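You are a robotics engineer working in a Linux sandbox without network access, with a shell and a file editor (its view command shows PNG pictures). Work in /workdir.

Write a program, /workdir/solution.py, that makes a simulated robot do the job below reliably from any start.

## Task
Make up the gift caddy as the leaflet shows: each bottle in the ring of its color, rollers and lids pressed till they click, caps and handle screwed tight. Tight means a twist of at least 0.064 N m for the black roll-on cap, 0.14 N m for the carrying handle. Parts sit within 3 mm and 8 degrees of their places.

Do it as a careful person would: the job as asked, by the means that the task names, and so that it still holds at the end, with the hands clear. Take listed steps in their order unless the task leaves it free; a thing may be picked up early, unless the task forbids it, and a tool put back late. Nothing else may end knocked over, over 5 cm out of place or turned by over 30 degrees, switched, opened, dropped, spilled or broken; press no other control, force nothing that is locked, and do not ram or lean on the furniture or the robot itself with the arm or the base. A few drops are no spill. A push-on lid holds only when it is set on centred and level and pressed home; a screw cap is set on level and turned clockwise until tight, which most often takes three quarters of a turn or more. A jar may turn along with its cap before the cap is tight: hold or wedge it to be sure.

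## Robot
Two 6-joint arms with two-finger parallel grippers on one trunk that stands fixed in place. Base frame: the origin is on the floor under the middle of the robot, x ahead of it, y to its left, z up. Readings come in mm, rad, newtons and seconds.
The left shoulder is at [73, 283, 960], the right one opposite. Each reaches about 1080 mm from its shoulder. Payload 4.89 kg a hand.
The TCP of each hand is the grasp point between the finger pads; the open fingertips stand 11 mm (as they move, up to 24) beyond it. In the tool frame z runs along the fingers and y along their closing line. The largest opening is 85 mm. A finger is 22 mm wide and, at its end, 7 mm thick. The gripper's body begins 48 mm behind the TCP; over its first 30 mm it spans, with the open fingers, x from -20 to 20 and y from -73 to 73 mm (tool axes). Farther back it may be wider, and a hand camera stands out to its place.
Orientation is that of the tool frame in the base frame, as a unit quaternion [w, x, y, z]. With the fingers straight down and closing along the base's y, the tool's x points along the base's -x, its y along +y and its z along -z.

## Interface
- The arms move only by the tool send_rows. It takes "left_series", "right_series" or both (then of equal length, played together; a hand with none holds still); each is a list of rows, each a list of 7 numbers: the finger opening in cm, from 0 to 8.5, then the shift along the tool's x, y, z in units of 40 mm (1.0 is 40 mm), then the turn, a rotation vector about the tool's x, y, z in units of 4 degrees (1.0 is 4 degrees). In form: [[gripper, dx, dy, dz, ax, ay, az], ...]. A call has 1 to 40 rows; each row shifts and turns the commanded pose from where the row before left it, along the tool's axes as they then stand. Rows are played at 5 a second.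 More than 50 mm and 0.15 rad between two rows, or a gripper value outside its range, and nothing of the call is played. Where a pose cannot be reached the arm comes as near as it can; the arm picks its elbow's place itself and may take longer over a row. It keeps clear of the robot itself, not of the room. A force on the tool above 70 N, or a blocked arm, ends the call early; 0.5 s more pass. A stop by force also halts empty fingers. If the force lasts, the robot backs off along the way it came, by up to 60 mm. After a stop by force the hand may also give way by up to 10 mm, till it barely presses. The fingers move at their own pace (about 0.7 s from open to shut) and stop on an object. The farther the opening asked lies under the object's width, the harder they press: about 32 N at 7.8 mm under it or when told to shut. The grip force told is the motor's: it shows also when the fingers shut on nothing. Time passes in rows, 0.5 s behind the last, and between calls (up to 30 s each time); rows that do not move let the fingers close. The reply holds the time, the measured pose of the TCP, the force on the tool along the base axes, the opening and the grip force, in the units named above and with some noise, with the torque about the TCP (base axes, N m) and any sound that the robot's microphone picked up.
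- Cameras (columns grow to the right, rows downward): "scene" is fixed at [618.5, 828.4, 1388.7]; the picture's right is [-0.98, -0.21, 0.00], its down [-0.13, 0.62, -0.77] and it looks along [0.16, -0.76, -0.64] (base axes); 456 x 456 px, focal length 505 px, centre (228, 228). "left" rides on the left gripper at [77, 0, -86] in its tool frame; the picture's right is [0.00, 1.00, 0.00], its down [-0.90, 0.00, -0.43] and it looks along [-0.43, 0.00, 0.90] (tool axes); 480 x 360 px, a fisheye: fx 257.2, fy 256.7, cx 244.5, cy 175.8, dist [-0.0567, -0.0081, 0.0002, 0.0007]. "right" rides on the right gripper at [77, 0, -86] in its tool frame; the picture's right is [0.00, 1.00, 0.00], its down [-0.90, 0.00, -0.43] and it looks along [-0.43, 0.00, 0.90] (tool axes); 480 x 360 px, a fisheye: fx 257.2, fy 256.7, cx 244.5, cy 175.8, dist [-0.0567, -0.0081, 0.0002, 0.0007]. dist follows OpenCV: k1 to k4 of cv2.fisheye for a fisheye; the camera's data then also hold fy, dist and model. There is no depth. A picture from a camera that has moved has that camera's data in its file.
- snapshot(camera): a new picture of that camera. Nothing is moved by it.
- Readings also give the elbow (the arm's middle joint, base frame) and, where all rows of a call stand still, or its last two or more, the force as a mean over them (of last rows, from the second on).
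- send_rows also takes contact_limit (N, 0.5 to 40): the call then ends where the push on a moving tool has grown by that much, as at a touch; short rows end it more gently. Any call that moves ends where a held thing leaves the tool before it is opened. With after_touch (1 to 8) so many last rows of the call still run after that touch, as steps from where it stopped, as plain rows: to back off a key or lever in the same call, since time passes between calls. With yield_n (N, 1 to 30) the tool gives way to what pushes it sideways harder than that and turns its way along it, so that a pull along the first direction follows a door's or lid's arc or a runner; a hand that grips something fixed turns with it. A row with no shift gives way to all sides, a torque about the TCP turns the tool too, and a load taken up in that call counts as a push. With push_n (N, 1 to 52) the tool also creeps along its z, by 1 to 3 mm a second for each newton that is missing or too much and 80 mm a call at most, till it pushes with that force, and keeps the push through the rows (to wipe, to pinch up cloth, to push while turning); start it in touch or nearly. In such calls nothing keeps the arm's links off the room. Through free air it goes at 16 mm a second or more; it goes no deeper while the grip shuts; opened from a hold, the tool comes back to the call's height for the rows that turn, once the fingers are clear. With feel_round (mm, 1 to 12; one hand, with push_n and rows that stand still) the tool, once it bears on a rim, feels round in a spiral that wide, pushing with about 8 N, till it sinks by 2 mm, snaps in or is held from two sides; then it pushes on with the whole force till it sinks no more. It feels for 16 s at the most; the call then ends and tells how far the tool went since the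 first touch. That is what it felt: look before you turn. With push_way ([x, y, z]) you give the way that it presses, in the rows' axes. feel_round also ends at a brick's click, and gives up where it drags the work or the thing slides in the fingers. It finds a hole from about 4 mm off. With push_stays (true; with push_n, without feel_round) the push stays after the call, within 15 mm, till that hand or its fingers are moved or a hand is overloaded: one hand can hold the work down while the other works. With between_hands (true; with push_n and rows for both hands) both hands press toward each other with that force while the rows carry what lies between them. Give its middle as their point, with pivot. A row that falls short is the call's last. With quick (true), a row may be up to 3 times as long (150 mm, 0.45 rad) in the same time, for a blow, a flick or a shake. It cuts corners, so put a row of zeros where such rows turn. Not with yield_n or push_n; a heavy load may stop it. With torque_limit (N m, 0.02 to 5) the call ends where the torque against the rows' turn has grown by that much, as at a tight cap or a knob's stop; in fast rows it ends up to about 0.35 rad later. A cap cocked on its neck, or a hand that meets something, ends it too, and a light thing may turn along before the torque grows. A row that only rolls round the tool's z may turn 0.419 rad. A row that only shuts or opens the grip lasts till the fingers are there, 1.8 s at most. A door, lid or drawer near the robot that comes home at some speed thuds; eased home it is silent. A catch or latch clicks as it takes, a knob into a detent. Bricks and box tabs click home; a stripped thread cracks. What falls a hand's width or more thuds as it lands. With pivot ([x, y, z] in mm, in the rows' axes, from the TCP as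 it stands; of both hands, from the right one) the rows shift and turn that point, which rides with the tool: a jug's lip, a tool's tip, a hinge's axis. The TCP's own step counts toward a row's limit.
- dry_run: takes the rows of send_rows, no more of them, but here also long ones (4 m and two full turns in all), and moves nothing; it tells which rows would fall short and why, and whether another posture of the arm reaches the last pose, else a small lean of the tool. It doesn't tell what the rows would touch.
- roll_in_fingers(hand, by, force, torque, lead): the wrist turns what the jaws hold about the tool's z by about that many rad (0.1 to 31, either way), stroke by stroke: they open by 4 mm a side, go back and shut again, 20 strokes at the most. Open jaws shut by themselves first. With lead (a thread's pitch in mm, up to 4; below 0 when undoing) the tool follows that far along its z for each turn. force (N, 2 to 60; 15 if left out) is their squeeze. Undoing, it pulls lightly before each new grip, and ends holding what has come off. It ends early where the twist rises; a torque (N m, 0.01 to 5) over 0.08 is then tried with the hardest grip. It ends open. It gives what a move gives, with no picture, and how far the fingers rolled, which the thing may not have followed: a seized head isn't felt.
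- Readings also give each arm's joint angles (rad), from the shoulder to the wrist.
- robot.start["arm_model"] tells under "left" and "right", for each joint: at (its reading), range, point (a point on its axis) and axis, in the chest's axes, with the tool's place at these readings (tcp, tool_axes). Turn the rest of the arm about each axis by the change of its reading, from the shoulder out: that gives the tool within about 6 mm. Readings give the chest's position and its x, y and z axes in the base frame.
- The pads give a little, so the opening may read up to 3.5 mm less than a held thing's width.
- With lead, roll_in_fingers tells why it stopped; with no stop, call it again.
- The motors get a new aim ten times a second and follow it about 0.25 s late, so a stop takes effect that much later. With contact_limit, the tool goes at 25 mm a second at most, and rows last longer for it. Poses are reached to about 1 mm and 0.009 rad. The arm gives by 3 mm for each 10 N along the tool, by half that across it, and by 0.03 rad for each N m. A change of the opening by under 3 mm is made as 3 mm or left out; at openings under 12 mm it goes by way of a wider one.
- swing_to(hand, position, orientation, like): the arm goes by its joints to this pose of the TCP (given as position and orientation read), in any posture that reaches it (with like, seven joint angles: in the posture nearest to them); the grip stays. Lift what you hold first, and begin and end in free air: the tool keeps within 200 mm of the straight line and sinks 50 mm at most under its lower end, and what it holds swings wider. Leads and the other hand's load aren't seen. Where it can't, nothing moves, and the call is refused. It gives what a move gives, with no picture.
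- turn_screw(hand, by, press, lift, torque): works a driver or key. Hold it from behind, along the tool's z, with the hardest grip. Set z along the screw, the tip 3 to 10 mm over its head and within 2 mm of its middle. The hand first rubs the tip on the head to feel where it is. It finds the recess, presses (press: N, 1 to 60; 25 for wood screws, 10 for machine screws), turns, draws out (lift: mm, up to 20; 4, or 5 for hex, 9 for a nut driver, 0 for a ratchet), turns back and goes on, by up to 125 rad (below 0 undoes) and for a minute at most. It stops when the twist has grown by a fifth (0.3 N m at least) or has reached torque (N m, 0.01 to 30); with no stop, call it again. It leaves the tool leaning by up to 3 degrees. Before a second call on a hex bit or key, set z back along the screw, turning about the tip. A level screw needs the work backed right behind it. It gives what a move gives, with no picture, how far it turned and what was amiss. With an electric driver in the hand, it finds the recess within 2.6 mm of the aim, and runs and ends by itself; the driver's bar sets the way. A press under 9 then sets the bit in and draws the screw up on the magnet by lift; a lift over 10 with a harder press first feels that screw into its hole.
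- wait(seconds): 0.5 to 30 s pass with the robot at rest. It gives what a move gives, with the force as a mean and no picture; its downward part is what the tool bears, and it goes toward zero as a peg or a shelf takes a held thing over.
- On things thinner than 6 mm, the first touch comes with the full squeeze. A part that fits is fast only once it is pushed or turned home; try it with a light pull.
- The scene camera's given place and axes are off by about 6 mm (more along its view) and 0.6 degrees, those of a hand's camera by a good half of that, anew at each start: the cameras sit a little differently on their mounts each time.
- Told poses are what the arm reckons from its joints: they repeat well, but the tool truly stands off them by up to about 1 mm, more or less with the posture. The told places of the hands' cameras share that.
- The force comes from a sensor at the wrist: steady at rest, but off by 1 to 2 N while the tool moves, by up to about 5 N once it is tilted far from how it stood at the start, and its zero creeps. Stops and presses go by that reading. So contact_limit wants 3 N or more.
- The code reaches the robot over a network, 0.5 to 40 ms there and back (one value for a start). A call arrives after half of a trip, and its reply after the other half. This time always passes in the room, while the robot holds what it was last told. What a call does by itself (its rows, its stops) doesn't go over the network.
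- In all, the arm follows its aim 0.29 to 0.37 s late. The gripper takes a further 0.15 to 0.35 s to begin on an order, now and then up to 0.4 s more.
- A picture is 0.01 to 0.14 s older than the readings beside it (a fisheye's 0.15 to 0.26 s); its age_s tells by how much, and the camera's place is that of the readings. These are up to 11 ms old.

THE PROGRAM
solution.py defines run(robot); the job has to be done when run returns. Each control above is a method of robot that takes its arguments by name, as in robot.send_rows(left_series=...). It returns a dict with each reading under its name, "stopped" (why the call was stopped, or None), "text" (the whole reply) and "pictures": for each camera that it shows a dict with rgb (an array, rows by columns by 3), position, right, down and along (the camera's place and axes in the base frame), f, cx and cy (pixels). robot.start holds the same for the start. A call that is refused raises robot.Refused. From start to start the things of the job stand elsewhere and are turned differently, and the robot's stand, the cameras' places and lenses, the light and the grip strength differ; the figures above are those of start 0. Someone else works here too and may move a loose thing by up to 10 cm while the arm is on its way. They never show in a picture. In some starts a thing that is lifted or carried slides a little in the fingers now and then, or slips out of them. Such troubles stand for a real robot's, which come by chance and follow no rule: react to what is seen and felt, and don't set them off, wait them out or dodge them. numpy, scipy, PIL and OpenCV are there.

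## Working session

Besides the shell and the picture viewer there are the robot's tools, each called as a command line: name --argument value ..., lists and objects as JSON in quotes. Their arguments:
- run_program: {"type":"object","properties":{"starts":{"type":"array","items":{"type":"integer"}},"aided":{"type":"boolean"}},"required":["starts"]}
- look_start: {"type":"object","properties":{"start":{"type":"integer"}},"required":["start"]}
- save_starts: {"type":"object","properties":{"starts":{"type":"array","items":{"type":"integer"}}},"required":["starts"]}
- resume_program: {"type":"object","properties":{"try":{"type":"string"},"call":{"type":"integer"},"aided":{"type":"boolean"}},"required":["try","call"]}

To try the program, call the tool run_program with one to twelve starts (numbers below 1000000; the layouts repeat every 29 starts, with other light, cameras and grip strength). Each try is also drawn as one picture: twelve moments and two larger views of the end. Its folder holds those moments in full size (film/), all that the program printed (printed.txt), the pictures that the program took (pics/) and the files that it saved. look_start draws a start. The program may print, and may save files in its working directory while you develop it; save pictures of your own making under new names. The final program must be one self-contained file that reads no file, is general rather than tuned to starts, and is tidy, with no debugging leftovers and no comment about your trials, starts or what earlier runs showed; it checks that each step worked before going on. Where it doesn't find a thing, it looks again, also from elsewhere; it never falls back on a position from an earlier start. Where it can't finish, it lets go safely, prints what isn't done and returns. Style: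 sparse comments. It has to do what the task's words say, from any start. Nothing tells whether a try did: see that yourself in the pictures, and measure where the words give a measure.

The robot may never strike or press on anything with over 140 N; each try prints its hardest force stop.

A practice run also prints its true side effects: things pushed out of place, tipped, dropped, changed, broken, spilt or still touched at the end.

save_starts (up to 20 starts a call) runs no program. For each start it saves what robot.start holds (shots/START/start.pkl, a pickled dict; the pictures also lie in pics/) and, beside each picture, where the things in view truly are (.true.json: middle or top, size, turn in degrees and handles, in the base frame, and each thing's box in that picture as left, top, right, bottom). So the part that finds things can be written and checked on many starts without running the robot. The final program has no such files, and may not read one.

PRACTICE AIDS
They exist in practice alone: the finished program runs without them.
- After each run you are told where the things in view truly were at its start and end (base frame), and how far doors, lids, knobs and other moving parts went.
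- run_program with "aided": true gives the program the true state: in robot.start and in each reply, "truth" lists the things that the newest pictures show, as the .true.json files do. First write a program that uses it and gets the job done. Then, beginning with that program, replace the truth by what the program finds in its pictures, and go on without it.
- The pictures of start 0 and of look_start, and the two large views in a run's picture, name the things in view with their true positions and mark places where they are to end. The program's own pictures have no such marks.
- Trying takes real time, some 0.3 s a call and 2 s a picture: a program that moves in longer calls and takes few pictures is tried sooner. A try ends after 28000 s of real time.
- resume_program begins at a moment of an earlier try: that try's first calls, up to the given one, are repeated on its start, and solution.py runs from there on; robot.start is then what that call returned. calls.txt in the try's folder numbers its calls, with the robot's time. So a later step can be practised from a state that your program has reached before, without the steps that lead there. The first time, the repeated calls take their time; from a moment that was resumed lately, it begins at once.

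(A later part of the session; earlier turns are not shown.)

run_program --starts '[89,90,91,92,93,94,95,96,97,98,99,100]' --aided true

```text
start 89: the program ran to its end; ended at 2362 s after 1332 calls; force stops 0; side effects: none; picture: runs/024_start89/film.png
truly, at the start (base frame, mm): caddy block middle [793.0, -21.0, 752.0], turned -21.0 degrees; lavender roll-on bottle middle [1014.0, 258.0, 777.0], turned -133.0 degrees; tea tree roll-on bottle middle [902.0, 352.0, 787.0], turned 96.0 degrees; rose roll-on bottle middle [1006.0, 194.0, 777.0], turned 4.0 degrees; citrus roll-on bottle middle [992.0, 325.0, 777.0], turned 28.0 degrees; honey balm pot middle [713.0, -271.0, 757.0], turned -1.0 degrees; honey balm pot middle [997.0, -212.0, 763.0], turned -113.0 degrees; honey balm pot middle [850.0, -427.0, 757.0], turned -120.0 degrees; small honey dipper middle [943.0, -225.0, 794.0], turned -90.0 degrees; ball roller middle [838.0, 421.0, 748.0], turned 71.0 degrees; black roll-on cap middle [957.0, 415.0, 755.0], turned -103.0 degrees; ball roller middle [826.0, 480.0, 748.0], turned -51.0 degrees; black roll-on cap middle [833.0, 352.0, 765.0], turned 41.0 degrees; ball roller middle [775.0, 410.0, 748.0], turned 36.0 degrees; black roll-on cap middle [761.0, 280.0, 765.0], turned -47.0 degrees; ball roller middle [803.0, 168.0, 758.0], turned -8.0 degrees
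truly, at the end (base frame, mm): caddy block middle [793.0, -21.0, 752.0], turned -21.0 degrees; lavender roll-on bottle middle [732.0, 52.0, 786.0], turned 133.0 degrees; tea tree roll-on bottle middle [785.0, 32.0, 786.0], turned 79.0 degrees; rose roll-on bottle middle [836.0, 11.0, 786.0], turned -1.0 degrees; citrus roll-on bottle middle [888.0, -10.0, 786.0], turned 1.0 degrees; honey balm pot middle [710.0, -38.0, 766.0], turned 13.0 degrees; honey balm pot middle [843.0, -91.0, 766.0], turned -112.0 degrees; honey balm pot middle [777.0, -64.0, 766.0], turned -103.0 degrees; small honey dipper middle [877.0, -58.0, 794.0], turned -70.0 degrees; black roll-on cap middle [785.0, 32.0, 827.0], turned -10.0 degrees; black roll-on cap middle [732.0, 52.0, 829.0], turned 100.0 degrees; black roll-on cap middle [836.0, 11.0, 831.0], turned -134.0 degrees; black roll-on cap middle [888.0, -10.0, 827.0], turned -131.0 degrees; gold balm lid middle [710.0, -38.0, 781.0], turned -88.0 degrees; gold balm lid middle [777.0, -64.0, 782.0], turned -78.0 degrees; gold balm lid middle [843.0, -91.0, 781.0], turned -109.0 degrees
Not done: rose cap, handle
['the roller is not where it was', 'no hand can turn the cap', 'no hand can turn the cap', 'no hand can turn the cap', 'no hand can turn the cap', 'no hand can turn the cap']

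start 90: the program ran to its end; ended at 2287 s after 1370 calls; force stops 0; side effects: none; picture: runs/024_start90/film.png
truly, at the start (base frame, mm): caddy block middle [775.0, 54.0, 752.0], turned 39.0 degrees; lavender roll-on bottle middle [944.0, 276.0, 777.0], turned 127.0 degrees; tea tree roll-on bottle middle [841.0, 457.0, 777.0], turned 149.0 degrees; rose roll-on bottle middle [979.0, 300.0, 753.0], turned 87.0 degrees; citrus roll-on bottle middle [886.0, 353.0, 787.0], turned -90.0 degrees; honey balm pot middle [804.0, -156.0, 767.0], turned -87.0 degrees; honey balm pot middle [808.0, -231.0, 767.0], turned -87.0 degrees; honey balm pot middle [743.0, -377.0, 757.0], turned -157.0 degrees; small honey dipper middle [885.0, -177.0, 794.0], turned -87.0 degrees; ball roller middle [765.0, 312.0, 758.0], turned -70.0 degrees; black roll-on cap middle [704.0, 465.0, 755.0], turned 68.0 degrees; ball roller middle [727.0, 317.0, 758.0], turned -106.0 degrees; black roll-on cap middle [834.0, 354.0, 765.0], turned -44.0 degrees; ball roller middle [765.0, 401.0, 758.0], turned -73.0 degrees; black roll-on cap middle [841.0, 297.0, 765.0], turned -27.0 degrees; ball roller middle [733.0, 241.0, 765.0], turned -90.0 degrees
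truly, at the end (base frame, mm): caddy block middle [775.0, 54.0, 752.0], turned 39.0 degrees; lavender roll-on bottle middle [681.0, 36.0, 786.0], turned -40.0 degrees; tea tree roll-on bottle middle [724.0, 72.0, 786.0], turned 109.0 degrees; rose roll-on bottle middle [768.0, 107.0, 786.0], turned 87.0 degrees; citrus roll-on bottle middle [811.0, 143.0, 786.0], turned -107.0 degrees; honey balm pot middle [749.0, -28.0, 766.0], turned -87.0 degrees; honey balm pot middle [805.0, 17.0, 766.0], turned -75.0 degrees; honey balm pot middle [860.0, 63.0, 766.0], turned -109.0 degrees; small honey dipper middle [848.0, 109.0, 794.0], turned -28.0 degrees; black roll-on cap middle [811.0, 143.0, 827.0], turned 158.0 degrees; black roll-on cap middle [768.0, 107.0, 827.0], turned 110.0 degrees; black roll-on cap middle [724.0, 72.0, 827.0], turned 146.0 degrees; black roll-on cap middle [681.0, 36.0, 827.0], turned 107.0 degrees; gold balm lid middle [749.0, -28.0, 781.0], turned -70.0 degrees; gold balm lid middle [860.0, 63.0, 781.0], turned -75.0 degrees; gold balm lid middle [805.0, 17.0, 781.0], turned -72.0 degrees
Not done: handle
['the roller is not where it was', 'the pot slipped out of the fingers', 'the handle does not find its seat', 'the handle does not find its seat', 'the caddy is not where it was', 'the caddy is not where it was']

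start 91: the program ran to its end; ended at 2044 s after 1215 calls; force stops 0; side effects: none; picture: runs/024_start91/film.png
truly, at the start (base frame, mm): caddy block middle [807.0, -26.0, 752.0], turned -11.0 degrees; lavender roll-on bottle middle [980.0, 204.0, 765.0], turned -26.0 degrees; tea tree roll-on bottle middle [718.0, 411.0, 777.0], turned -172.0 degrees; rose roll-on bottle middle [886.0, 191.0, 787.0], turned -90.0 degrees; citrus roll-on bottle middle [976.0, 293.0, 753.0], turned -85.0 degrees; honey balm pot middle [960.0, -274.0, 757.0], turned -118.0 degrees; honey balm pot middle [817.0, -203.0, 767.0], turned 84.0 degrees; honey balm pot middle [812.0, -411.0, 763.0], turned -86.0 degrees; small honey dipper middle [900.0, -226.0, 794.0], turned -89.0 degrees; ball roller middle [850.0, 414.0, 748.0], turned 4.0 degrees; black roll-on cap middle [829.0, 333.0, 765.0], turned 116.0 degrees; ball roller middle [761.0, 246.0, 758.0], turned 2.0 degrees; black roll-on cap middle [765.0, 363.0, 765.0], turned -118.0 degrees; ball roller middle [772.0, 307.0, 758.0], turned -21.0 degrees; black roll-on cap middle [808.0, 247.0, 765.0], turned -90.0 degrees; ball roller middle [835.0, 163.0, 758.0], turned -19.0 degrees
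truly, at the end (base frame, mm): caddy block middle [807.0, -27.0, 752.0], turned -11.0 degrees; lavender roll-on bottle middle [732.0, 34.0, 786.0], turned -59.0 degrees; tea tree roll-on bottle middle [788.0, 24.0, 786.0], turned 162.0 degrees; rose roll-on bottle middle [843.0, 14.0, 786.0], turned -105.0 degrees; citrus roll-on bottle middle [898.0, 3.0, 786.0], turned -141.0 degrees; honey balm pot middle [729.0, -59.0, 766.0], turned 85.0 degrees; small honey dipper middle [896.0, -47.0, 793.0], turned -68.0 degrees; black roll-on cap middle [732.0, 34.0, 827.0], turned -81.0 degrees; black roll-on cap middle [843.0, 14.0, 827.0], turned 31.0 degrees; black roll-on cap middle [788.0, 24.0, 827.0], turned 83.0 degrees; black roll-on cap middle [898.0, 3.0, 827.0], turned 31.0 degrees; gold balm lid middle [869.0, -84.0, 781.0], turned -86.0 degrees; gold balm lid middle [729.0, -59.0, 781.0], turned -172.0 degrees; gold balm lid middle [799.0, -71.0, 781.0], turned 18.0 degrees; carrying handle middle [807.0, -27.0, 825.0], turned -149.0 degrees
Not done: handle
['the roller is not where it was', 'the handle does not find its seat', 'the caddy is not where it was', 'the caddy is not where it was', 'the caddy is not where it was', 'the caddy is not where it was']

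start 92: the program ran to its end; ended at 5948 s after 2825 calls; force stops 0; side effects: none; picture: runs/024_start92/film.png
truly, at the start (base frame, mm): caddy block middle [782.0, -65.0, 752.0], turned 147.0 degrees; lavender roll-on bottle middle [903.0, 228.0, 787.0], turned 114.0 degrees; tea tree roll-on bottle middle [914.0, 334.0, 787.0], turned 145.0 degrees; rose roll-on bottle middle [947.0, 173.0, 777.0], turned -76.0 degrees; citrus roll-on bottle middle [961.0, 234.0, 777.0], turned 132.0 degrees; honey balm pot middle [948.0, -314.0, 762.0], turned 114.0 degrees; honey balm pot middle [813.0, -325.0, 767.0], turned -90.0 degrees; honey balm pot middle [792.0, -488.0, 757.0], turned -122.0 degrees; small honey dipper middle [893.0, -275.0, 794.0], turned -90.0 degrees; ball roller middle [829.0, 201.0, 758.0], turned 36.0 degrees; black roll-on cap middle [722.0, 377.0, 755.0], turned -119.0 degrees; ball roller middle [752.0, 269.0, 758.0], turned -3.0 degrees; black roll-on cap middle [797.0, 374.0, 753.0], turned 180.0 degrees; ball roller middle [771.0, 198.0, 758.0], turned -58.0 degrees; black roll-on cap middle [858.0, 381.0, 755.0], turned 161.0 degrees; ball roller middle [733.0, 141.0, 765.0], turned -90.0 degrees
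truly, at the end (base frame, mm): caddy block middle [782.0, -65.0, 752.0], turned 147.0 degrees; lavender roll-on bottle middle [940.0, 440.0, 777.0], turned -132.0 degrees; tea tree roll-on bottle middle [680.0, 449.0, 777.0], turned 146.0 degrees; rose roll-on bottle middle [1019.0, 389.0, 777.0], turned -2.0 degrees; citrus roll-on bottle middle [1030.0, 300.0, 777.0], turned -154.0 degrees; honey balm pot middle [719.0, -500.0, 757.0], turned 144.0 degrees; honey balm pot middle [720.0, -260.0, 767.0], turned -172.0 degrees; honey balm pot middle [741.0, -400.0, 767.0], turned -134.0 degrees; small honey dipper middle [686.0, -602.0, 749.0], turned -1.0 degrees; ball roller middle [829.0, 201.0, 758.0], turned 36.0 degrees; black roll-on cap middle [722.0, 377.0, 755.0], turned -119.0 degrees; ball roller middle [752.0, 269.0, 758.0], turned -3.0 degrees; black roll-on cap middle [797.0, 374.0, 753.0], turned 180.0 degrees; ball roller middle [771.0, 198.0, 758.0], turned -58.0 degrees; black roll-on cap middle [858.0, 381.0, 755.0], turned 161.0 degrees; ball roller middle [733.0, 141.0, 765.0], turned -90.0 degrees
Not done: lavender bottle, green bottle, rose bottle, citrus bottle, lavender roller, green roller, rose roller, citrus roller, lavender cap, green cap, rose cap, citrus cap, pot, pot, pot, lid, lid, lid, dipper, handle
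['the pot slipped out of the fingers', 'the pot slipped out of the fingers', 'the dipper is not where it was', 'the dipper is not where it was', 'the dipper is not where it was', 'the dipper is not where it was']

start 93: the program ran to its end; ended at 1634 s after 992 calls; force stops 0; side effects: none; picture: runs/024_start93/film.png
truly, at the start (base frame, mm): caddy block middle [842.0, 44.0, 752.0], turned 169.0 degrees; lavender roll-on bottle middle [1028.0, 286.0, 753.0], turned -92.0 degrees; tea tree roll-on bottle middle [786.0, 417.0, 777.0], turned 103.0 degrees; rose roll-on bottle middle [936.0, 191.0, 787.0], turned -90.0 degrees; citrus roll-on bottle middle [1024.0, 196.0, 766.0], turned 124.0 degrees; honey balm pot middle [863.0, -200.0, 767.0], turned -90.0 degrees; honey balm pot middle [1004.0, -319.0, 757.0], turned 135.0 degrees; honey balm pot middle [863.0, -350.0, 767.0], turned -90.0 degrees; small honey dipper middle [943.0, -225.0, 794.0], turned -90.0 degrees; ball roller middle [808.0, 291.0, 758.0], turned 6.0 degrees; black roll-on cap middle [817.0, 374.0, 765.0], turned -2.0 degrees; ball roller middle [895.0, 275.0, 758.0], turned -37.0 degrees; black roll-on cap middle [931.0, 411.0, 755.0], turned -55.0 degrees; ball roller middle [807.0, 238.0, 758.0], turned -83.0 degrees; black roll-on cap middle [752.0, 236.0, 765.0], turned -17.0 degrees; ball roller middle [783.0, 191.0, 765.0], turned -90.0 degrees
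truly, at the end (base frame, mm): caddy block middle [844.0, 44.0, 752.0], turned 168.0 degrees; lavender roll-on bottle middle [915.0, -20.0, 786.0], turned -166.0 degrees; tea tree roll-on bottle middle [861.0, -8.0, 786.0], turned 67.0 degrees; rose roll-on bottle middle [807.0, 5.0, 786.0], turned -107.0 degrees; citrus roll-on bottle middle [753.0, 17.0, 786.0], turned 90.0 degrees; honey balm pot middle [925.0, 73.0, 766.0], turned -74.0 degrees; honey balm pot middle [854.0, 89.0, 766.0], turned 164.0 degrees; honey balm pot middle [783.0, 103.0, 766.0], turned -77.0 degrees; small honey dipper middle [755.0, 66.0, 794.0], turned -11.0 degrees; ball roller middle [808.0, 291.0, 758.0], turned 6.0 degrees; black roll-on cap middle [915.0, -20.0, 827.0], turned 133.0 degrees; black roll-on cap middle [931.0, 411.0, 755.0], turned -55.0 degrees; black roll-on cap middle [861.0, -8.0, 827.0], turned 132.0 degrees; ball roller middle [783.0, 191.0, 765.0], turned -90.0 degrees; black roll-on cap middle [858.0, 191.0, 765.0], turned -90.0 degrees; gold balm lid middle [783.0, 103.0, 781.0], turned 176.0 degrees
Not done: rose roller, citrus roller, rose cap, citrus cap
['the bottle is not where it was', 'no grasp reaches the roller', 'the roller is not where it was', 'the roller is not where it was', 'no grasp reaches the roller', 'no grasp reaches the roller']

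start 94: the program ran to its end; ended at 2120 s after 1275 calls; force stops 0; side effects: none; picture: runs/024_start94/film.png
truly, at the start (base frame, mm): caddy block middle [789.0, 49.0, 752.0], turned 42.0 degrees; lavender roll-on bottle middle [886.0, 297.0, 787.0], turned -90.0 degrees; tea tree roll-on bottle middle [705.0, 363.0, 787.0], turned -161.0 degrees; rose roll-on bottle middle [963.0, 289.0, 764.0], turned -66.0 degrees; citrus roll-on bottle middle [981.0, 346.0, 753.0], turned -90.0 degrees; honey balm pot middle [958.0, -266.0, 757.0], turned 176.0 degrees; honey balm pot middle [815.0, -198.0, 767.0], turned 135.0 degrees; honey balm pot middle [831.0, -333.0, 767.0], turned 50.0 degrees; small honey dipper middle [893.0, -175.0, 794.0], turned -90.0 degrees; ball roller middle [762.0, 387.0, 758.0], turned 68.0 degrees; black roll-on cap middle [712.0, 474.0, 755.0], turned -138.0 degrees; ball roller middle [864.0, 472.0, 748.0], turned -51.0 degrees; black roll-on cap middle [778.0, 439.0, 765.0], turned 121.0 degrees; ball roller middle [758.0, 350.0, 758.0], turned 83.0 degrees; black roll-on cap middle [701.0, 292.0, 765.0], turned -30.0 degrees; ball roller middle [733.0, 241.0, 765.0], turned -90.0 degrees
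truly, at the end (base frame, mm): caddy block middle [789.0, 49.0, 752.0], turned 42.0 degrees; lavender roll-on bottle middle [695.0, 27.0, 786.0], turned 131.0 degrees; tea tree roll-on bottle middle [737.0, 63.0, 786.0], turned 174.0 degrees; rose roll-on bottle middle [778.0, 102.0, 786.0], turned -27.0 degrees; citrus roll-on bottle middle [820.0, 139.0, 786.0], turned -129.0 degrees; honey balm pot middle [873.0, 61.0, 766.0], turned 176.0 degrees; honey balm pot middle [820.0, 14.0, 766.0], turned 135.0 degrees; honey balm pot middle [766.0, -34.0, 766.0], turned 66.0 degrees; small honey dipper middle [859.0, 108.0, 794.0], turned -104.0 degrees; black roll-on cap middle [820.0, 139.0, 827.0], turned -28.0 degrees; black roll-on cap middle [778.0, 102.0, 827.0], turned -93.0 degrees; black roll-on cap middle [695.0, 27.0, 827.0], turned 131.0 degrees; black roll-on cap middle [737.0, 63.0, 827.0], turned 73.0 degrees; gold balm lid middle [766.0, -34.0, 781.0], turned -89.0 degrees; gold balm lid middle [820.0, 14.0, 781.0], turned -5.0 degrees; gold balm lid middle [873.0, 61.0, 781.0], turned 33.0 degrees
Not done: handle
['the handle does not find its seat', 'the handle does not find its seat', 'the caddy is not where it was', 'the caddy is not where it was', 'the caddy is not where it was', 'the caddy is not where it was']

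start 95: the program ran to its end; ended at 1959 s after 1158 calls; force stops 0; side effects: none; picture: runs/024_start95/film.png
truly, at the start (base frame, mm): caddy block middle [799.0, -9.0, 752.0], turned -35.0 degrees; lavender roll-on bottle middle [936.0, 247.0, 787.0], turned -90.0 degrees; tea tree roll-on bottle middle [816.0, 346.0, 787.0], turned 100.0 degrees; rose roll-on bottle middle [992.0, 219.0, 777.0], turned 51.0 degrees; citrus roll-on bottle middle [1033.0, 291.0, 753.0], turned 104.0 degrees; honey balm pot middle [863.0, -200.0, 767.0], turned -90.0 degrees; honey balm pot middle [863.0, -275.0, 767.0], turned -90.0 degrees; honey balm pot middle [787.0, -336.0, 767.0], turned -20.0 degrees; small honey dipper middle [943.0, -225.0, 794.0], turned -90.0 degrees; ball roller middle [850.0, 402.0, 748.0], turned 102.0 degrees; black roll-on cap middle [932.0, 403.0, 755.0], turned -1.0 degrees; ball roller middle [859.0, 255.0, 758.0], turned 50.0 degrees; black roll-on cap middle [770.0, 422.0, 755.0], turned -19.0 degrees; ball roller middle [1036.0, 330.0, 748.0], turned 160.0 degrees; black roll-on cap middle [906.0, 297.0, 765.0], turned -170.0 degrees; ball roller middle [821.0, 165.0, 758.0], turned 99.0 degrees
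truly, at the end (base frame, mm): caddy block middle [798.0, -10.0, 752.0], turned -35.0 degrees; lavender roll-on bottle middle [755.0, 76.0, 786.0], turned -117.0 degrees; tea tree roll-on bottle middle [800.0, 44.0, 786.0], turned 86.0 degrees; rose roll-on bottle middle [847.0, 11.0, 786.0], turned 47.0 degrees; citrus roll-on bottle middle [894.0, -20.0, 786.0], turned -135.0 degrees; honey balm pot middle [831.0, -88.0, 766.0], turned -82.0 degrees; honey balm pot middle [713.0, -5.0, 766.0], turned -61.0 degrees; honey balm pot middle [772.0, -47.0, 766.0], turned -2.0 degrees; small honey dipper middle [871.0, -65.0, 794.0], turned -87.0 degrees; black roll-on cap middle [894.0, -20.0, 831.0], turned -107.0 degrees; black roll-on cap middle [847.0, 11.0, 831.0], turned -34.0 degrees; black roll-on cap middle [800.0, 44.0, 827.0], turned -15.0 degrees; black roll-on cap middle [755.0, 76.0, 827.0], turned 76.0 degrees; gold balm lid middle [713.0, -5.0, 781.0], turned -74.0 degrees; gold balm lid middle [831.0, -88.0, 781.0], turned -19.0 degrees; gold balm lid middle [772.0, -47.0, 781.0], turned 27.0 degrees
Not done: rose cap, citrus cap, handle
['the bottle slipped out of the fingers', 'the fingers met something on the way to the roller', 'the roller is not where it was', 'the fingers met something on the way to the roller', 'no hand can turn the cap', 'no hand can turn the cap']

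start 96: the program ran to its end; ended at 1935 s after 1187 calls; force stops 0; side effects: none; picture: runs/024_start96/film.png
truly, at the start (base frame, mm): caddy block middle [746.0, -7.0, 752.0], turned 164.0 degrees; lavender roll-on bottle middle [964.0, 326.0, 777.0], turned -160.0 degrees; tea tree roll-on bottle middle [820.0, 298.0, 787.0], turned -79.0 degrees; rose roll-on bottle middle [926.0, 214.0, 787.0], turned 27.0 degrees; citrus roll-on bottle middle [886.0, 303.0, 787.0], turned -90.0 degrees; honey balm pot middle [958.0, -263.0, 757.0], turned 136.0 degrees; honey balm pot middle [813.0, -275.0, 767.0], turned -90.0 degrees; honey balm pot middle [801.0, -429.0, 757.0], turned 143.0 degrees; small honey dipper middle [893.0, -225.0, 794.0], turned -90.0 degrees; ball roller middle [767.0, 333.0, 758.0], turned 86.0 degrees; black roll-on cap middle [900.0, 422.0, 755.0], turned 147.0 degrees; ball roller middle [835.0, 420.0, 748.0], turned 165.0 degrees; black roll-on cap middle [716.0, 387.0, 765.0], turned 69.0 degrees; ball roller middle [848.0, 350.0, 758.0], turned -77.0 degrees; black roll-on cap middle [810.0, 429.0, 755.0], turned -165.0 degrees; ball roller middle [754.0, 141.0, 748.0], turned 77.0 degrees
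truly, at the end (base frame, mm): caddy block middle [746.0, -7.0, 752.0], turned 164.0 degrees; lavender roll-on bottle middle [815.0, -75.0, 786.0], turned 168.0 degrees; tea tree roll-on bottle middle [760.0, -60.0, 786.0], turned -108.0 degrees; rose roll-on bottle middle [706.0, -44.0, 786.0], turned -140.0 degrees; citrus roll-on bottle middle [652.0, -29.0, 786.0], turned 86.0 degrees; honey balm pot middle [688.0, 56.0, 766.0], turned 51.0 degrees; honey balm pot middle [827.0, 18.0, 766.0], turned -77.0 degrees; honey balm pot middle [759.0, 37.0, 766.0], turned -172.0 degrees; small honey dipper middle [658.0, 20.0, 794.0], turned 144.0 degrees; black roll-on cap middle [706.0, -44.0, 827.0], turned -110.0 degrees; black roll-on cap middle [760.0, -60.0, 831.0], turned 70.0 degrees; black roll-on cap middle [815.0, -75.0, 827.0], turned -29.0 degrees; black roll-on cap middle [652.0, -29.0, 827.0], turned 108.0 degrees; gold balm lid middle [759.0, 37.0, 781.0], turned -38.0 degrees; gold balm lid middle [688.0, 56.0, 781.0], turned -141.0 degrees; gold balm lid middle [827.0, 18.0, 781.0], turned -48.0 degrees
Not done: green cap
['the roller is not where it was', 'the roller is not where it was', 'the roller is not where it was', 'no hand can turn the cap', 'no hand can turn the cap', 'no hand can turn the cap']

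start 97: the program ran to its end; ended at 2410 s after 1434 calls; force stops 0; side effects: none; picture: runs/024_start97/film.png
truly, at the start (base frame, mm): caddy block middle [821.0, 49.0, 752.0], turned 20.0 degrees; lavender roll-on bottle middle [968.0, 308.0, 777.0], turned 7.0 degrees; tea tree roll-on bottle middle [819.0, 469.0, 777.0], turned 54.0 degrees; rose roll-on bottle middle [960.0, 248.0, 777.0], turned -107.0 degrees; citrus roll-on bottle middle [943.0, 385.0, 777.0], turned -153.0 degrees; honey balm pot middle [833.0, -208.0, 767.0], turned 30.0 degrees; honey balm pot middle [655.0, -216.0, 757.0], turned 93.0 degrees; honey balm pot middle [734.0, -376.0, 757.0], turned 99.0 degrees; small honey dipper middle [893.0, -175.0, 794.0], turned -90.0 degrees; ball roller middle [721.0, 479.0, 748.0], turned 141.0 degrees; black roll-on cap middle [843.0, 290.0, 765.0], turned -115.0 degrees; ball roller middle [752.0, 336.0, 758.0], turned 100.0 degrees; black roll-on cap middle [706.0, 304.0, 765.0], turned 84.0 degrees; ball roller middle [880.0, 464.0, 748.0], turned -13.0 degrees; black roll-on cap middle [773.0, 466.0, 755.0], turned -86.0 degrees; ball roller middle [790.0, 143.0, 748.0], turned -68.0 degrees
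truly, at the end (base frame, mm): caddy block middle [821.0, 48.0, 752.0], turned 21.0 degrees; lavender roll-on bottle middle [726.0, 60.0, 786.0], turned -99.0 degrees; tea tree roll-on bottle middle [778.0, 80.0, 786.0], turned 26.0 degrees; rose roll-on bottle middle [831.0, 100.0, 786.0], turned -120.0 degrees; citrus roll-on bottle middle [883.0, 121.0, 786.0], turned -168.0 degrees; honey balm pot middle [770.0, -21.0, 766.0], turned 47.0 degrees; honey balm pot middle [905.0, 31.0, 766.0], turned 62.0 degrees; honey balm pot middle [838.0, 5.0, 766.0], turned 143.0 degrees; small honey dipper middle [908.0, 78.0, 794.0], turned -58.0 degrees; black roll-on cap middle [831.0, 100.0, 827.0], turned -35.0 degrees; black roll-on cap middle [726.0, 60.0, 827.0], turned -98.0 degrees; black roll-on cap middle [778.0, 80.0, 827.0], turned -1.0 degrees; black roll-on cap middle [883.0, 121.0, 827.0], turned 161.0 degrees; gold balm lid middle [770.0, -21.0, 781.0], turned -88.0 degrees; gold balm lid middle [838.0, 5.0, 781.0], turned -74.0 degrees; gold balm lid middle [905.0, 31.0, 781.0], turned 10.0 degrees
Not done: handle
['the bottle does not find its seat', 'the bottle does not find its seat', 'the bottle slipped out of the fingers', 'the roller slipped out of the fingers', 'the handle slipped out of the fingers', 'the caddy is not where it was']

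start 98: the program ran to its end; ended at 2660 s after 1697 calls; force stops 0; side effects: none; picture: runs/024_start98/film.png
truly, at the start (base frame, mm): caddy block middle [822.0, 35.0, 752.0], turned -87.0 degrees; lavender roll-on bottle middle [886.0, 297.0, 787.0], turned -90.0 degrees; tea tree roll-on bottle middle [836.0, 359.0, 787.0], turned 122.0 degrees; rose roll-on bottle middle [983.0, 250.0, 753.0], turned -101.0 degrees; citrus roll-on bottle middle [968.0, 353.0, 753.0], turned 91.0 degrees; honey balm pot middle [952.0, -137.0, 761.0], turned 27.0 degrees; honey balm pot middle [838.0, -154.0, 767.0], turned -78.0 degrees; honey balm pot middle [809.0, -367.0, 757.0], turned -5.0 degrees; small honey dipper middle [893.0, -175.0, 794.0], turned -90.0 degrees; ball roller middle [713.0, 481.0, 748.0], turned 129.0 degrees; black roll-on cap middle [825.0, 431.0, 765.0], turned -83.0 degrees; ball roller middle [763.0, 380.0, 758.0], turned -15.0 degrees; black roll-on cap middle [780.0, 325.0, 765.0], turned 100.0 degrees; ball roller middle [852.0, 311.0, 758.0], turned -11.0 degrees; black roll-on cap middle [879.0, 480.0, 755.0], turned -124.0 degrees; ball roller middle [813.0, 188.0, 748.0], turned 81.0 degrees
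truly, at the end (base frame, mm): caddy block middle [820.0, 35.0, 752.0], turned -87.0 degrees; lavender roll-on bottle middle [861.0, 121.0, 786.0], turned -108.0 degrees; tea tree roll-on bottle middle [865.0, 65.0, 786.0], turned 94.0 degrees; rose roll-on bottle middle [868.0, 9.0, 786.0], turned -53.0 degrees; citrus roll-on bottle middle [872.0, -46.0, 786.0], turned -175.0 degrees; honey balm pot middle [779.0, -40.0, 766.0], turned 72.0 degrees; honey balm pot middle [771.0, 103.0, 766.0], turned -60.0 degrees; honey balm pot middle [775.0, 32.0, 766.0], turned 25.0 degrees; small honey dipper middle [823.0, -57.0, 794.0], turned -77.0 degrees; black roll-on cap middle [861.0, 121.0, 827.0], turned 62.0 degrees; black roll-on cap middle [865.0, 65.0, 832.0], turned 87.0 degrees; black roll-on cap middle [872.0, -46.0, 831.0], turned -149.0 degrees; ball roller middle [871.0, 9.0, 830.0], turned 124.0 degrees; black roll-on cap middle [762.0, 173.0, 753.0], turned 0.0 degrees; gold balm lid middle [779.0, -40.0, 781.0], turned -149.0 degrees; gold balm lid middle [771.0, 103.0, 781.0], turned 133.0 degrees
Not done: rose roller, green cap, rose cap, citrus cap, handle
['the roller does not find its seat', 'the roller has not clicked', 'the roller has not clicked', 'the roller has not clicked', 'the roller has not clicked', 'the roller has not clicked']

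start 99: the program ran to its end; ended at 179 s after 77 calls; force stops 0; side effects: none; picture: runs/024_start99/film.png
truly, at the start (base frame, mm): caddy block middle [768.0, -9.0, 752.0], turned 87.0 degrees; lavender roll-on bottle middle [951.0, 270.0, 777.0], turned -115.0 degrees; tea tree roll-on bottle middle [886.0, 359.0, 787.0], turned -90.0 degrees; rose roll-on bottle middle [963.0, 194.0, 777.0], turned 178.0 degrees; citrus roll-on bottle middle [950.0, 324.0, 777.0], turned -159.0 degrees; honey balm pot middle [813.0, -200.0, 767.0], turned -90.0 degrees; honey balm pot middle [813.0, -275.0, 767.0], turned -90.0 degrees; honey balm pot middle [787.0, -400.0, 765.0], turned 157.0 degrees; small honey dipper middle [893.0, -225.0, 794.0], turned -90.0 degrees; ball roller middle [821.0, 241.0, 758.0], turned -55.0 degrees; black roll-on cap middle [817.0, 425.0, 753.0], turned -4.0 degrees; ball roller middle [707.0, 274.0, 758.0], turned -6.0 degrees; black roll-on cap middle [832.0, 290.0, 765.0], turned -118.0 degrees; ball roller middle [897.0, 425.0, 748.0], turned 124.0 degrees; black roll-on cap middle [762.0, 262.0, 765.0], turned -143.0 degrees; ball roller middle [746.0, 146.0, 748.0], turned 109.0 degrees
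truly, at the end (base frame, mm): caddy block middle [768.0, -9.0, 752.0], turned 87.0 degrees; lavender roll-on bottle middle [951.0, 270.0, 777.0], turned -115.0 degrees; tea tree roll-on bottle middle [886.0, 359.0, 787.0], turned -90.0 degrees; rose roll-on bottle middle [963.0, 194.0, 777.0], turned 178.0 degrees; citrus roll-on bottle middle [950.0, 324.0, 777.0], turned -159.0 degrees; honey balm pot middle [813.0, -200.0, 767.0], turned -90.0 degrees; honey balm pot middle [813.0, -275.0, 767.0], turned -90.0 degrees; honey balm pot middle [787.0, -400.0, 765.0], turned 157.0 degrees; small honey dipper middle [893.0, -225.0, 794.0], turned -90.0 degrees; ball roller middle [821.0, 241.0, 758.0], turned -55.0 degrees; black roll-on cap middle [817.0, 425.0, 753.0], turned -4.0 degrees; ball roller middle [707.0, 274.0, 758.0], turned -6.0 degrees; black roll-on cap middle [832.0, 290.0, 765.0], turned -118.0 degrees; ball roller middle [897.0, 425.0, 748.0], turned 124.0 degrees; black roll-on cap middle [762.0, 262.0, 765.0], turned -143.0 degrees; ball roller middle [746.0, 146.0, 748.0], turned 109.0 degrees
Not done: lavender bottle, green bottle, rose bottle, citrus bottle, lavender roller, green roller, rose roller, citrus roller, lavender cap, green cap, rose cap, citrus cap, pot, pot, pot, lid, lid, lid, dipper, handle
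['the left hand has no free way', 'the left hand has no free way', 'the left hand has no free way']

start 100: the program ran to its end; ended at 2030 s after 1154 calls; force stops 0; side effects: none; picture: runs/024_start100/film.png
truly, at the start (base frame, mm): caddy block middle [791.0, 48.0, 752.0], turned 73.0 degrees; lavender roll-on bottle middle [953.0, 334.0, 777.0], turned 158.0 degrees; tea tree roll-on bottle middle [857.0, 471.0, 777.0], turned -112.0 degrees; rose roll-on bottle middle [944.0, 268.0, 777.0], turned -88.0 degrees; citrus roll-on bottle middle [941.0, 384.0, 777.0], turned -149.0 degrees; honey balm pot middle [813.0, -150.0, 767.0], turned -90.0 degrees; honey balm pot middle [656.0, -169.0, 757.0], turned 91.0 degrees; honey balm pot middle [760.0, -381.0, 757.0], turned 150.0 degrees; small honey dipper middle [893.0, -175.0, 794.0], turned -90.0 degrees; ball roller middle [728.0, 465.0, 748.0], turned -73.0 degrees; black roll-on cap middle [911.0, 468.0, 755.0], turned 26.0 degrees; ball roller middle [769.0, 314.0, 758.0], turned 156.0 degrees; black roll-on cap middle [780.0, 426.0, 765.0], turned -10.0 degrees; ball roller middle [865.0, 320.0, 758.0], turned 57.0 degrees; black roll-on cap middle [827.0, 345.0, 765.0], turned 144.0 degrees; ball roller middle [765.0, 224.0, 758.0], turned 49.0 degrees
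truly, at the end (base frame, mm): caddy block middle [791.0, 48.0, 752.0], turned 73.0 degrees; lavender roll-on bottle middle [722.0, -18.0, 786.0], turned 13.0 degrees; tea tree roll-on bottle middle [738.0, 34.0, 786.0], turned -115.0 degrees; rose roll-on bottle middle [755.0, 88.0, 786.0], turned -76.0 degrees; citrus roll-on bottle middle [771.0, 141.0, 786.0], turned -133.0 degrees; honey balm pot middle [812.0, -35.0, 766.0], turned -93.0 degrees; honey balm pot middle [856.0, 103.0, 766.0], turned 138.0 degrees; honey balm pot middle [834.0, 34.0, 766.0], turned -166.0 degrees; small honey dipper middle [821.0, 135.0, 794.0], turned -86.0 degrees; black roll-on cap middle [771.0, 141.0, 827.0], turned 129.0 degrees; black roll-on cap middle [755.0, 88.0, 827.0], turned 141.0 degrees; black roll-on cap middle [738.0, 34.0, 827.0], turned -58.0 degrees; black roll-on cap middle [722.0, -18.0, 827.0], turned 79.0 degrees; gold balm lid middle [812.0, -35.0, 781.0], turned -130.0 degrees; gold balm lid middle [856.0, 103.0, 781.0], turned -60.0 degrees; gold balm lid middle [834.0, 34.0, 781.0], turned -122.0 degrees
Not done: handle
['the caddy is not where it was', 'the caddy is not where it was', 'the caddy is not where it was', 'the caddy is not where it was', 'the caddy is not where it was', 'the caddy is not where it was']
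```

```bash
cd /workdir; cut -c1-190 dev/fake.out | grep -v "made up" | head -90; for s in $(seq 89 100); do tail -1 runs/024_start$s/log.txt; done | tr '\n' ';'; du -sh runs; df -h . | tail -1
```

```text
Not done: citrus roller, citrus cap
58 calls 493 sim 1062 cpu 31 layovers ['roller'] detours 21 0
     13 ('citrus roller', 'no grasp reaches the roller', ['advance', 'bring', 'fetch', 'choose'])
59 calls 597 sim 1282 cpu 77 layovers ['bottle', 'bottle', 'bottle', 'roller', 'roller'] detours 17 0
Not done: rose roller, citrus roller, rose cap, citrus cap
60 calls 427 sim 927 cpu 106 layovers ['roller', 'roller'] detours 22 0
     12 ('rose roller', 'no grasp reaches the roller', ['advance', 'bring', 'fetch', 'choose'])
     14 ('citrus roller', 'no grasp reaches the roller', ['advance', 'bring', 'fetch', 'choose'])
Not done: citrus roller, citrus cap
61 calls 497 sim 1072 cpu 49 layovers ['bottle', 'roller'] detours 22 0
     13 ('citrus roller', 'no grasp reaches the roller', ['advance', 'bring', 'fetch', 'choose'])
62 calls 535 sim 1178 cpu 38 layovers ['bottle'] detours 23 0
Not done: citrus roller, lavender cap, citrus cap
63 calls 469 sim 1039 cpu 44 layovers ['roller'] detours 20 0
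     13 ('citrus roller', 'no grasp reaches the roller', ['advance', 'bring', 'fetch', 'choose'])
     13 ('lavender cap', 'no hand can turn the cap', ['advance', 'screw', 'screw_plan'])
64 calls 621 sim 1352 cpu 81 layovers ['bottle', 'bottle', 'bottle', 'bottle', 'handle'] detours 25 0
65 calls 559 sim 1199 cpu 48 layovers ['bottle', 'bottle'] detours 23 0
Not done: rose roller, citrus roller, rose cap, citrus cap
66 calls 465 sim 1001 cpu 100 layovers ['bottle', 'bottle', 'roller', 'roller'] detours 12 0
     12 ('rose roller', 'no grasp reaches the roller', ['advance', 'bring', 'fetch', 'choose'])
     14 ('citrus roller', 'no grasp reaches the roller', ['advance', 'bring', 'fetch', 'choose'])
Not done: citrus roller, green cap, citrus cap
67 calls 450 sim 1013 cpu 42 layovers ['roller'] detours 17 0
     13 ('citrus roller', 'no grasp reaches the roller', ['advance', 'bring', 'fetch', 'choose'])
     13 ('green cap', 'no hand can turn the cap', ['advance', 'screw', 'screw_plan'])
Not done: citrus roller, citrus cap
68 calls 475 sim 1035 cpu 41 layovers ['roller'] detours 23 0
     13 ('citrus roller', 'no grasp reaches the roller', ['advance', 'bring', 'fetch', 'choose'])
Not done: green cap, rose cap, citrus cap
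69 calls 525 sim 1164 cpu 76 layovers ['bottle', 'bottle', 'bottle', 'handle'] detours 24 1
     13 ('green cap', 'no hand can turn the cap', ['advance', 'screw', 'screw_plan'])
     13 ('rose cap', 'no hand can turn the cap', ['advance', 'screw', 'screw_plan'])
     13 ('citrus cap', 'no hand can turn the cap', ['advance', 'screw', 'screw_plan'])
Not done: green cap
70 calls 500 sim 1122 cpu 27 layovers [] detours 22 0
     13 ('green cap', 'no hand can turn the cap', ['advance', 'screw', 'screw_plan'])
71 calls 557 sim 1209 cpu 59 layovers ['handle'] detours 25 0
Not done: citrus roller, citrus cap
72 calls 488 sim 1042 cpu 58 layovers ['bottle', 'roller'] detours 20 0
     13 ('citrus roller', 'no grasp reaches the roller', ['advance', 'bring', 'fetch', 'choose'])
Not done: lavender bottle, citrus bottle, lavender roller, citrus roller, lavender cap, citrus cap
73 calls 807 sim 1644 cpu 406 layovers ['bottle', 'bottle', 'bottle', 'bottle', 'bottle', 'bottle', 'bottle', 'bottle', 'bottle', 'bottle', 'bottle', 'bottle', 'bottle', 'bottle', 'bottle', 
Not done: rose roller, citrus roller, green cap, rose cap, citrus cap
74 calls 444 sim 1007 cpu 87 layovers ['bottle', 'roller', 'roller', 'handle'] detours 25 0
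     12 ('rose roller', 'no grasp reaches the roller', ['advance', 'bring', 'fetch', 'choose'])
     14 ('citrus roller', 'no grasp reaches the roller', ['advance', 'bring', 'fetch', 'choose'])
     13 ('green cap', 'no hand can turn the cap', ['advance', 'screw', 'screw_plan'])
Not done: citrus roller, citrus cap
75 calls 482 sim 1036 cpu 37 layovers ['roller'] detours 15 0
     13 ('citrus roller', 'no grasp reaches the roller', ['advance', 'bring', 'fetch', 'choose'])
Not done: rose roller, citrus roller, green cap, rose cap, citrus cap
76 calls 426 sim 929 cpu 70 layovers ['bottle', 'roller', 'roller'] detours 23 0
     12 ('rose roller', 'no grasp reaches the roller', ['advance', 'bring', 'fetch', 'choose'])
     14 ('citrus roller', 'no grasp reaches the roller', ['advance', 'bring', 'fetch', 'choose'])
     13 ('green cap', 'no hand can turn the cap', ['advance', 'screw', 'screw_plan'])
Not done: green roller, rose roller, citrus roller, green cap, rose cap, citrus cap
77 calls 374 sim 837 cpu 85 layovers ['roller', 'roller', 'roller'] detours 19 0
     14 ('rose roller', 'no grasp reaches the roller', ['advance', 'bring', 'fetch', 'choose'])
     14 ('citrus roller', 'no grasp reaches the roller', ['advance', 'bring', 'fetch', 'choose'])
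     11 ('green roller', 'no grasp reaches the roller', ['advance', 'bring', 'fetch', 'choose'])
Not done: rose roller, citrus roller, green cap, rose cap, citrus cap
78 calls 419 sim 913 cpu 68 layovers ['bottle', 'roller', 'roller'] detours 18 0
     12 ('rose roller', 'no grasp reaches the roller', ['advance', 'bring', 'fetch', 'choose'])
     14 ('citrus roller', 'no grasp reaches the roller', ['advance', 'bring', 'fetch', 'choose'])
     13 ('green cap', 'no hand can turn the cap', ['advance', 'screw', 'screw_plan'])
Not done: rose roller, citrus roller, green cap, rose cap, citrus cap
79 calls 408 sim 886 cpu 52 layovers ['roller', 'roller'] detours 16 0
     12 ('rose roller', 'no grasp reaches the roller', ['advance', 'bring', 'fetch', 'choose'])
     14 ('citrus roller', 'no grasp reaches the roller', ['advance', 'bring', 'fetch', 'choose'])
     13 ('green cap', 'no hand can turn the cap', ['advance', 'screw', 'screw_plan'])
Not done: rose roller, citrus roller, green cap, rose cap, citrus cap
80 calls 425 sim 921 cpu 65 layovers ['bottle', 'roller', 'roller'] detours 17 0
     12 ('rose roller', 'no grasp reaches the roller', ['advance', 'bring', 'fetch', 'choose'])
     14 ('citrus roller', 'no grasp reaches the roller', ['advance', 'bring', 'fetch', 'choose'])
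     13 ('green cap', 'no hand can turn the cap', ['advance', 'screw', 'screw_plan'])
Not done: citrus bottle, citrus roller, green cap, citrus cap
81 calls 671 sim 1410 cpu 199 layovers ['bottle', 'bottle', 'bottle', 'bottle', 'bottle', 'bottle', 'bottle', 'bottle', 'bottle', 'bottle', 'bottle', 'bottle', 'bottle', 'bottle', 'bottle'] 
     13 ('green cap', 'no hand can turn the cap', ['advance', 'screw', 'screw_plan'])
82 calls 561 sim 1211 cpu 45 layovers ['bottle', 'bottle'] detours 20 0
Not done: citrus roller, citrus cap
83 calls 493 sim 1080 cpu 45 layovers ['bottle', 'roller'] detours 16 0
     13 ('citrus roller', 'no grasp reaches the roller', ['advance', 'bring', 'fetch', 'choose'])
Not done: citrus roller, citrus cap
84 calls 494 sim 1049 cpu 50 layovers ['roller'] detours 16 0
     13 ('citrus roller', 'no grasp reaches the roller', ['advance', 'bring', 'fetch', 'choose'])
Not done: citrus roller, green cap, citrus cap
85 calls 468 sim 1036 cpu 50 layovers ['bottle', 'roller'] detours 18 0
     13 ('citrus roller', 'no grasp reaches the roller', ['advance', 'bring', 'fetch', 'choose'])
     13 ('green cap', 'no hand can turn the cap', ['advance', 'screw', 'screw_plan'])
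2361.9 real 3247 cpu 225;2286.5 real 3325 cpu 133;2043.8 real 3026 cpu 113;5947.8 real 7144 cpu 1125;1634.0 real 2382 cpu 101;2119.9 real 3134 cpu 106;1959.1 real 2756 cpu 145;1934.5 real 2857 cpu 92;2410.2 real 3621 cpu 126;2659.5 real 4098 cpu 141; 179.0 real 242 cpu 42;2029.7 real 2887 cpu 120;1.6G	runs
/dev/vda        252G  3.6G   78G   5% /
```

```bash
cd /workdir && for s in $(seq 89 100); do grep -h survey runs/024_start$s/log.txt | sed 's/{.*}//; s/array//g' | cut -c1-260; done; head -8 runs/024_start99/log.txt | cut -c1-200; for s in $(seq 89 100); do echo -n "$s: "; grep -h TROUBLE runs/024_start$s/log.txt | cut -c16- | sort | uniq -c | sed 's/  */ /g' | tr '\n' ';'; echo; done
```

```text
  66.1 survey [793.02, -21.02, 740.32]  [('bottle board', ([858., 275.])), ('pot board', ([ 859., -275.]))] [499.0, -753.0, 740.0] wall -635.0 640.0 [([ 1.5, -0.6, -3.6]), ([-1.6,  0.6, -4. ])]
  68.3 survey [775.08, 53.9, 740.26]  [('bottle board', ([808., 325.])), ('pot board', ([ 803., -230.]))] [1012.0, 23.0, 740.0] wall -585.0 590.0 [([-5.7,  0.2, -1.8]), ([ 2.5,  0.3, -1.3])]
  67.0 survey [807.08, -26.22, 739.65]  [('bottle board', ([808., 276.])), ('pot board', ([ 816., -278.]))] [1000.0, 26.0, 740.0] wall -635.0 590.0 [([ 1.8,  2.6, -1.9]), ([-0.1,  1.7, -1.6])]
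  67.5 survey [782.64, -65.3, 739.68]  [('bottle board', ([808., 225.])), ('pot board', ([ 809., -325.]))] [682.0, 13.0, 740.0] wall -685.0 590.0 [([ 0.6, -1.4, -4.2]), ([-1. ,  1.2,  0.9])]
  62.2 survey [842.51, 43.7, 739.78]  [('bottle board', ([858., 274.])), ('pot board', ([ 859., -276.]))] [1050.0, 12.0, 740.0] wall -635.0 640.0 [([-0.9,  0.7, -3.2]), ([-0.7, -2.6, -4.7])]
  69.3 survey [788.72, 48.33, 740.59]  [('bottle board', ([808., 324.])), ('pot board', ([ 808., -226.]))] [1003.0, 120.0, 740.0] wall -585.0 590.0 [([-2.8,  1.9,  2.8]), ([-2.1, -0.8,  1.5])]
  72.2 survey [799.21, -9.07, 739.45]  [('bottle board', ([857., 275.])), ('pot board', ([ 857., -275.]))] [1042.0, 62.0, 740.0] wall -635.0 640.0 [([1.2, 2.7, 3.9]), ([0.2, 1.3, 3.1])]
  66.1 survey [745.77, -6.64, 739.84]  [('bottle board', ([808., 275.])), ('pot board', ([ 807., -275.]))] [984.0, 54.0, 740.0] wall -635.0 590.0 [([-1.5, -2.6,  3.6]), ([-0.5,  0.8,  4.7])]
  61.6 survey [820.81, 48.41, 739.11]  [('bottle board', ([807., 325.])), ('pot board', ([ 808., -225.]))] [1002.0, 65.0, 740.0] wall -585.0 590.0 [([-0.8, -3.3, -3.1]), ([-1.6,  2.1, -8.4])]
  63.6 survey [823.06, 35.45, 739.77]  [('bottle board', ([808., 326.])), ('pot board', ([ 809., -225.]))] [1008.0, -18.0, 740.0] wall -585.0 590.0 [([-1.1, -0.3, -2.3]), ([ 0.2, -4.1,  8.4])]
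  64.8 survey [791.97, 48.39, 741.55]  [('bottle board', ([810., 326.])), ('pot board', ([ 809., -225.]))] [1014.0, 58.0, 740.0] wall -585.0 590.0 [([-0.4, -1.8,  6.3]), ([ 2. , -2.7,  6.5])]
  56.7 TROUBLE the left hand has no free way
 118.1 TROUBLE the left hand has no free way
 174.6 TROUBLE the left hand has no free way
 179.0 real 242 cpu 42
89:  13 no hand can turn the cap; 13 the caddy is not where it was; 2 the cap does not find its seat; 6 the cap is not where it was; 1 the roller is not where it was;
90:  10 the caddy is not where it was; 2 the handle does not find its seat; 1 the pot slipped out of the fingers; 1 the roller is not where it was;
91:  12 the caddy is not where it was; 1 the handle does not find its seat; 1 the roller is not where it was;
92:  4 no dipper was found; 9 the dipper is not where it was; 1 the handle slipped out of the fingers; 2 the pot slipped out of the fingers;
93:  28 no grasp reaches the roller; 1 the bottle is not where it was; 2 the roller is not where it was;
94:  10 the caddy is not where it was; 2 the handle does not find its seat;
95:  26 no hand can turn the cap; 1 the bottle slipped out of the fingers; 9 the caddy is not where it was; 2 the fingers met something on the way to the roller; 2 the handle does not find its seat; 1 the handle is not where it was; 1 the roller is not where it was;
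96:  13 no hand can turn the cap; 3 the roller is not where it was;
97:  2 the bottle does not find its seat; 1 the bottle slipped out of the fingers; 11 the caddy is not where it was; 1 the handle slipped out of the fingers; 1 the roller slipped out of the fingers;
98:  26 no hand can turn the cap; 8 the handle does not find its seat; 1 the handle slipped out of the fingers; 1 the roller does not find its seat; 12 the roller has not clicked;
99:  3 the left hand has no free way;
100:  12 the caddy is not where it was;
```

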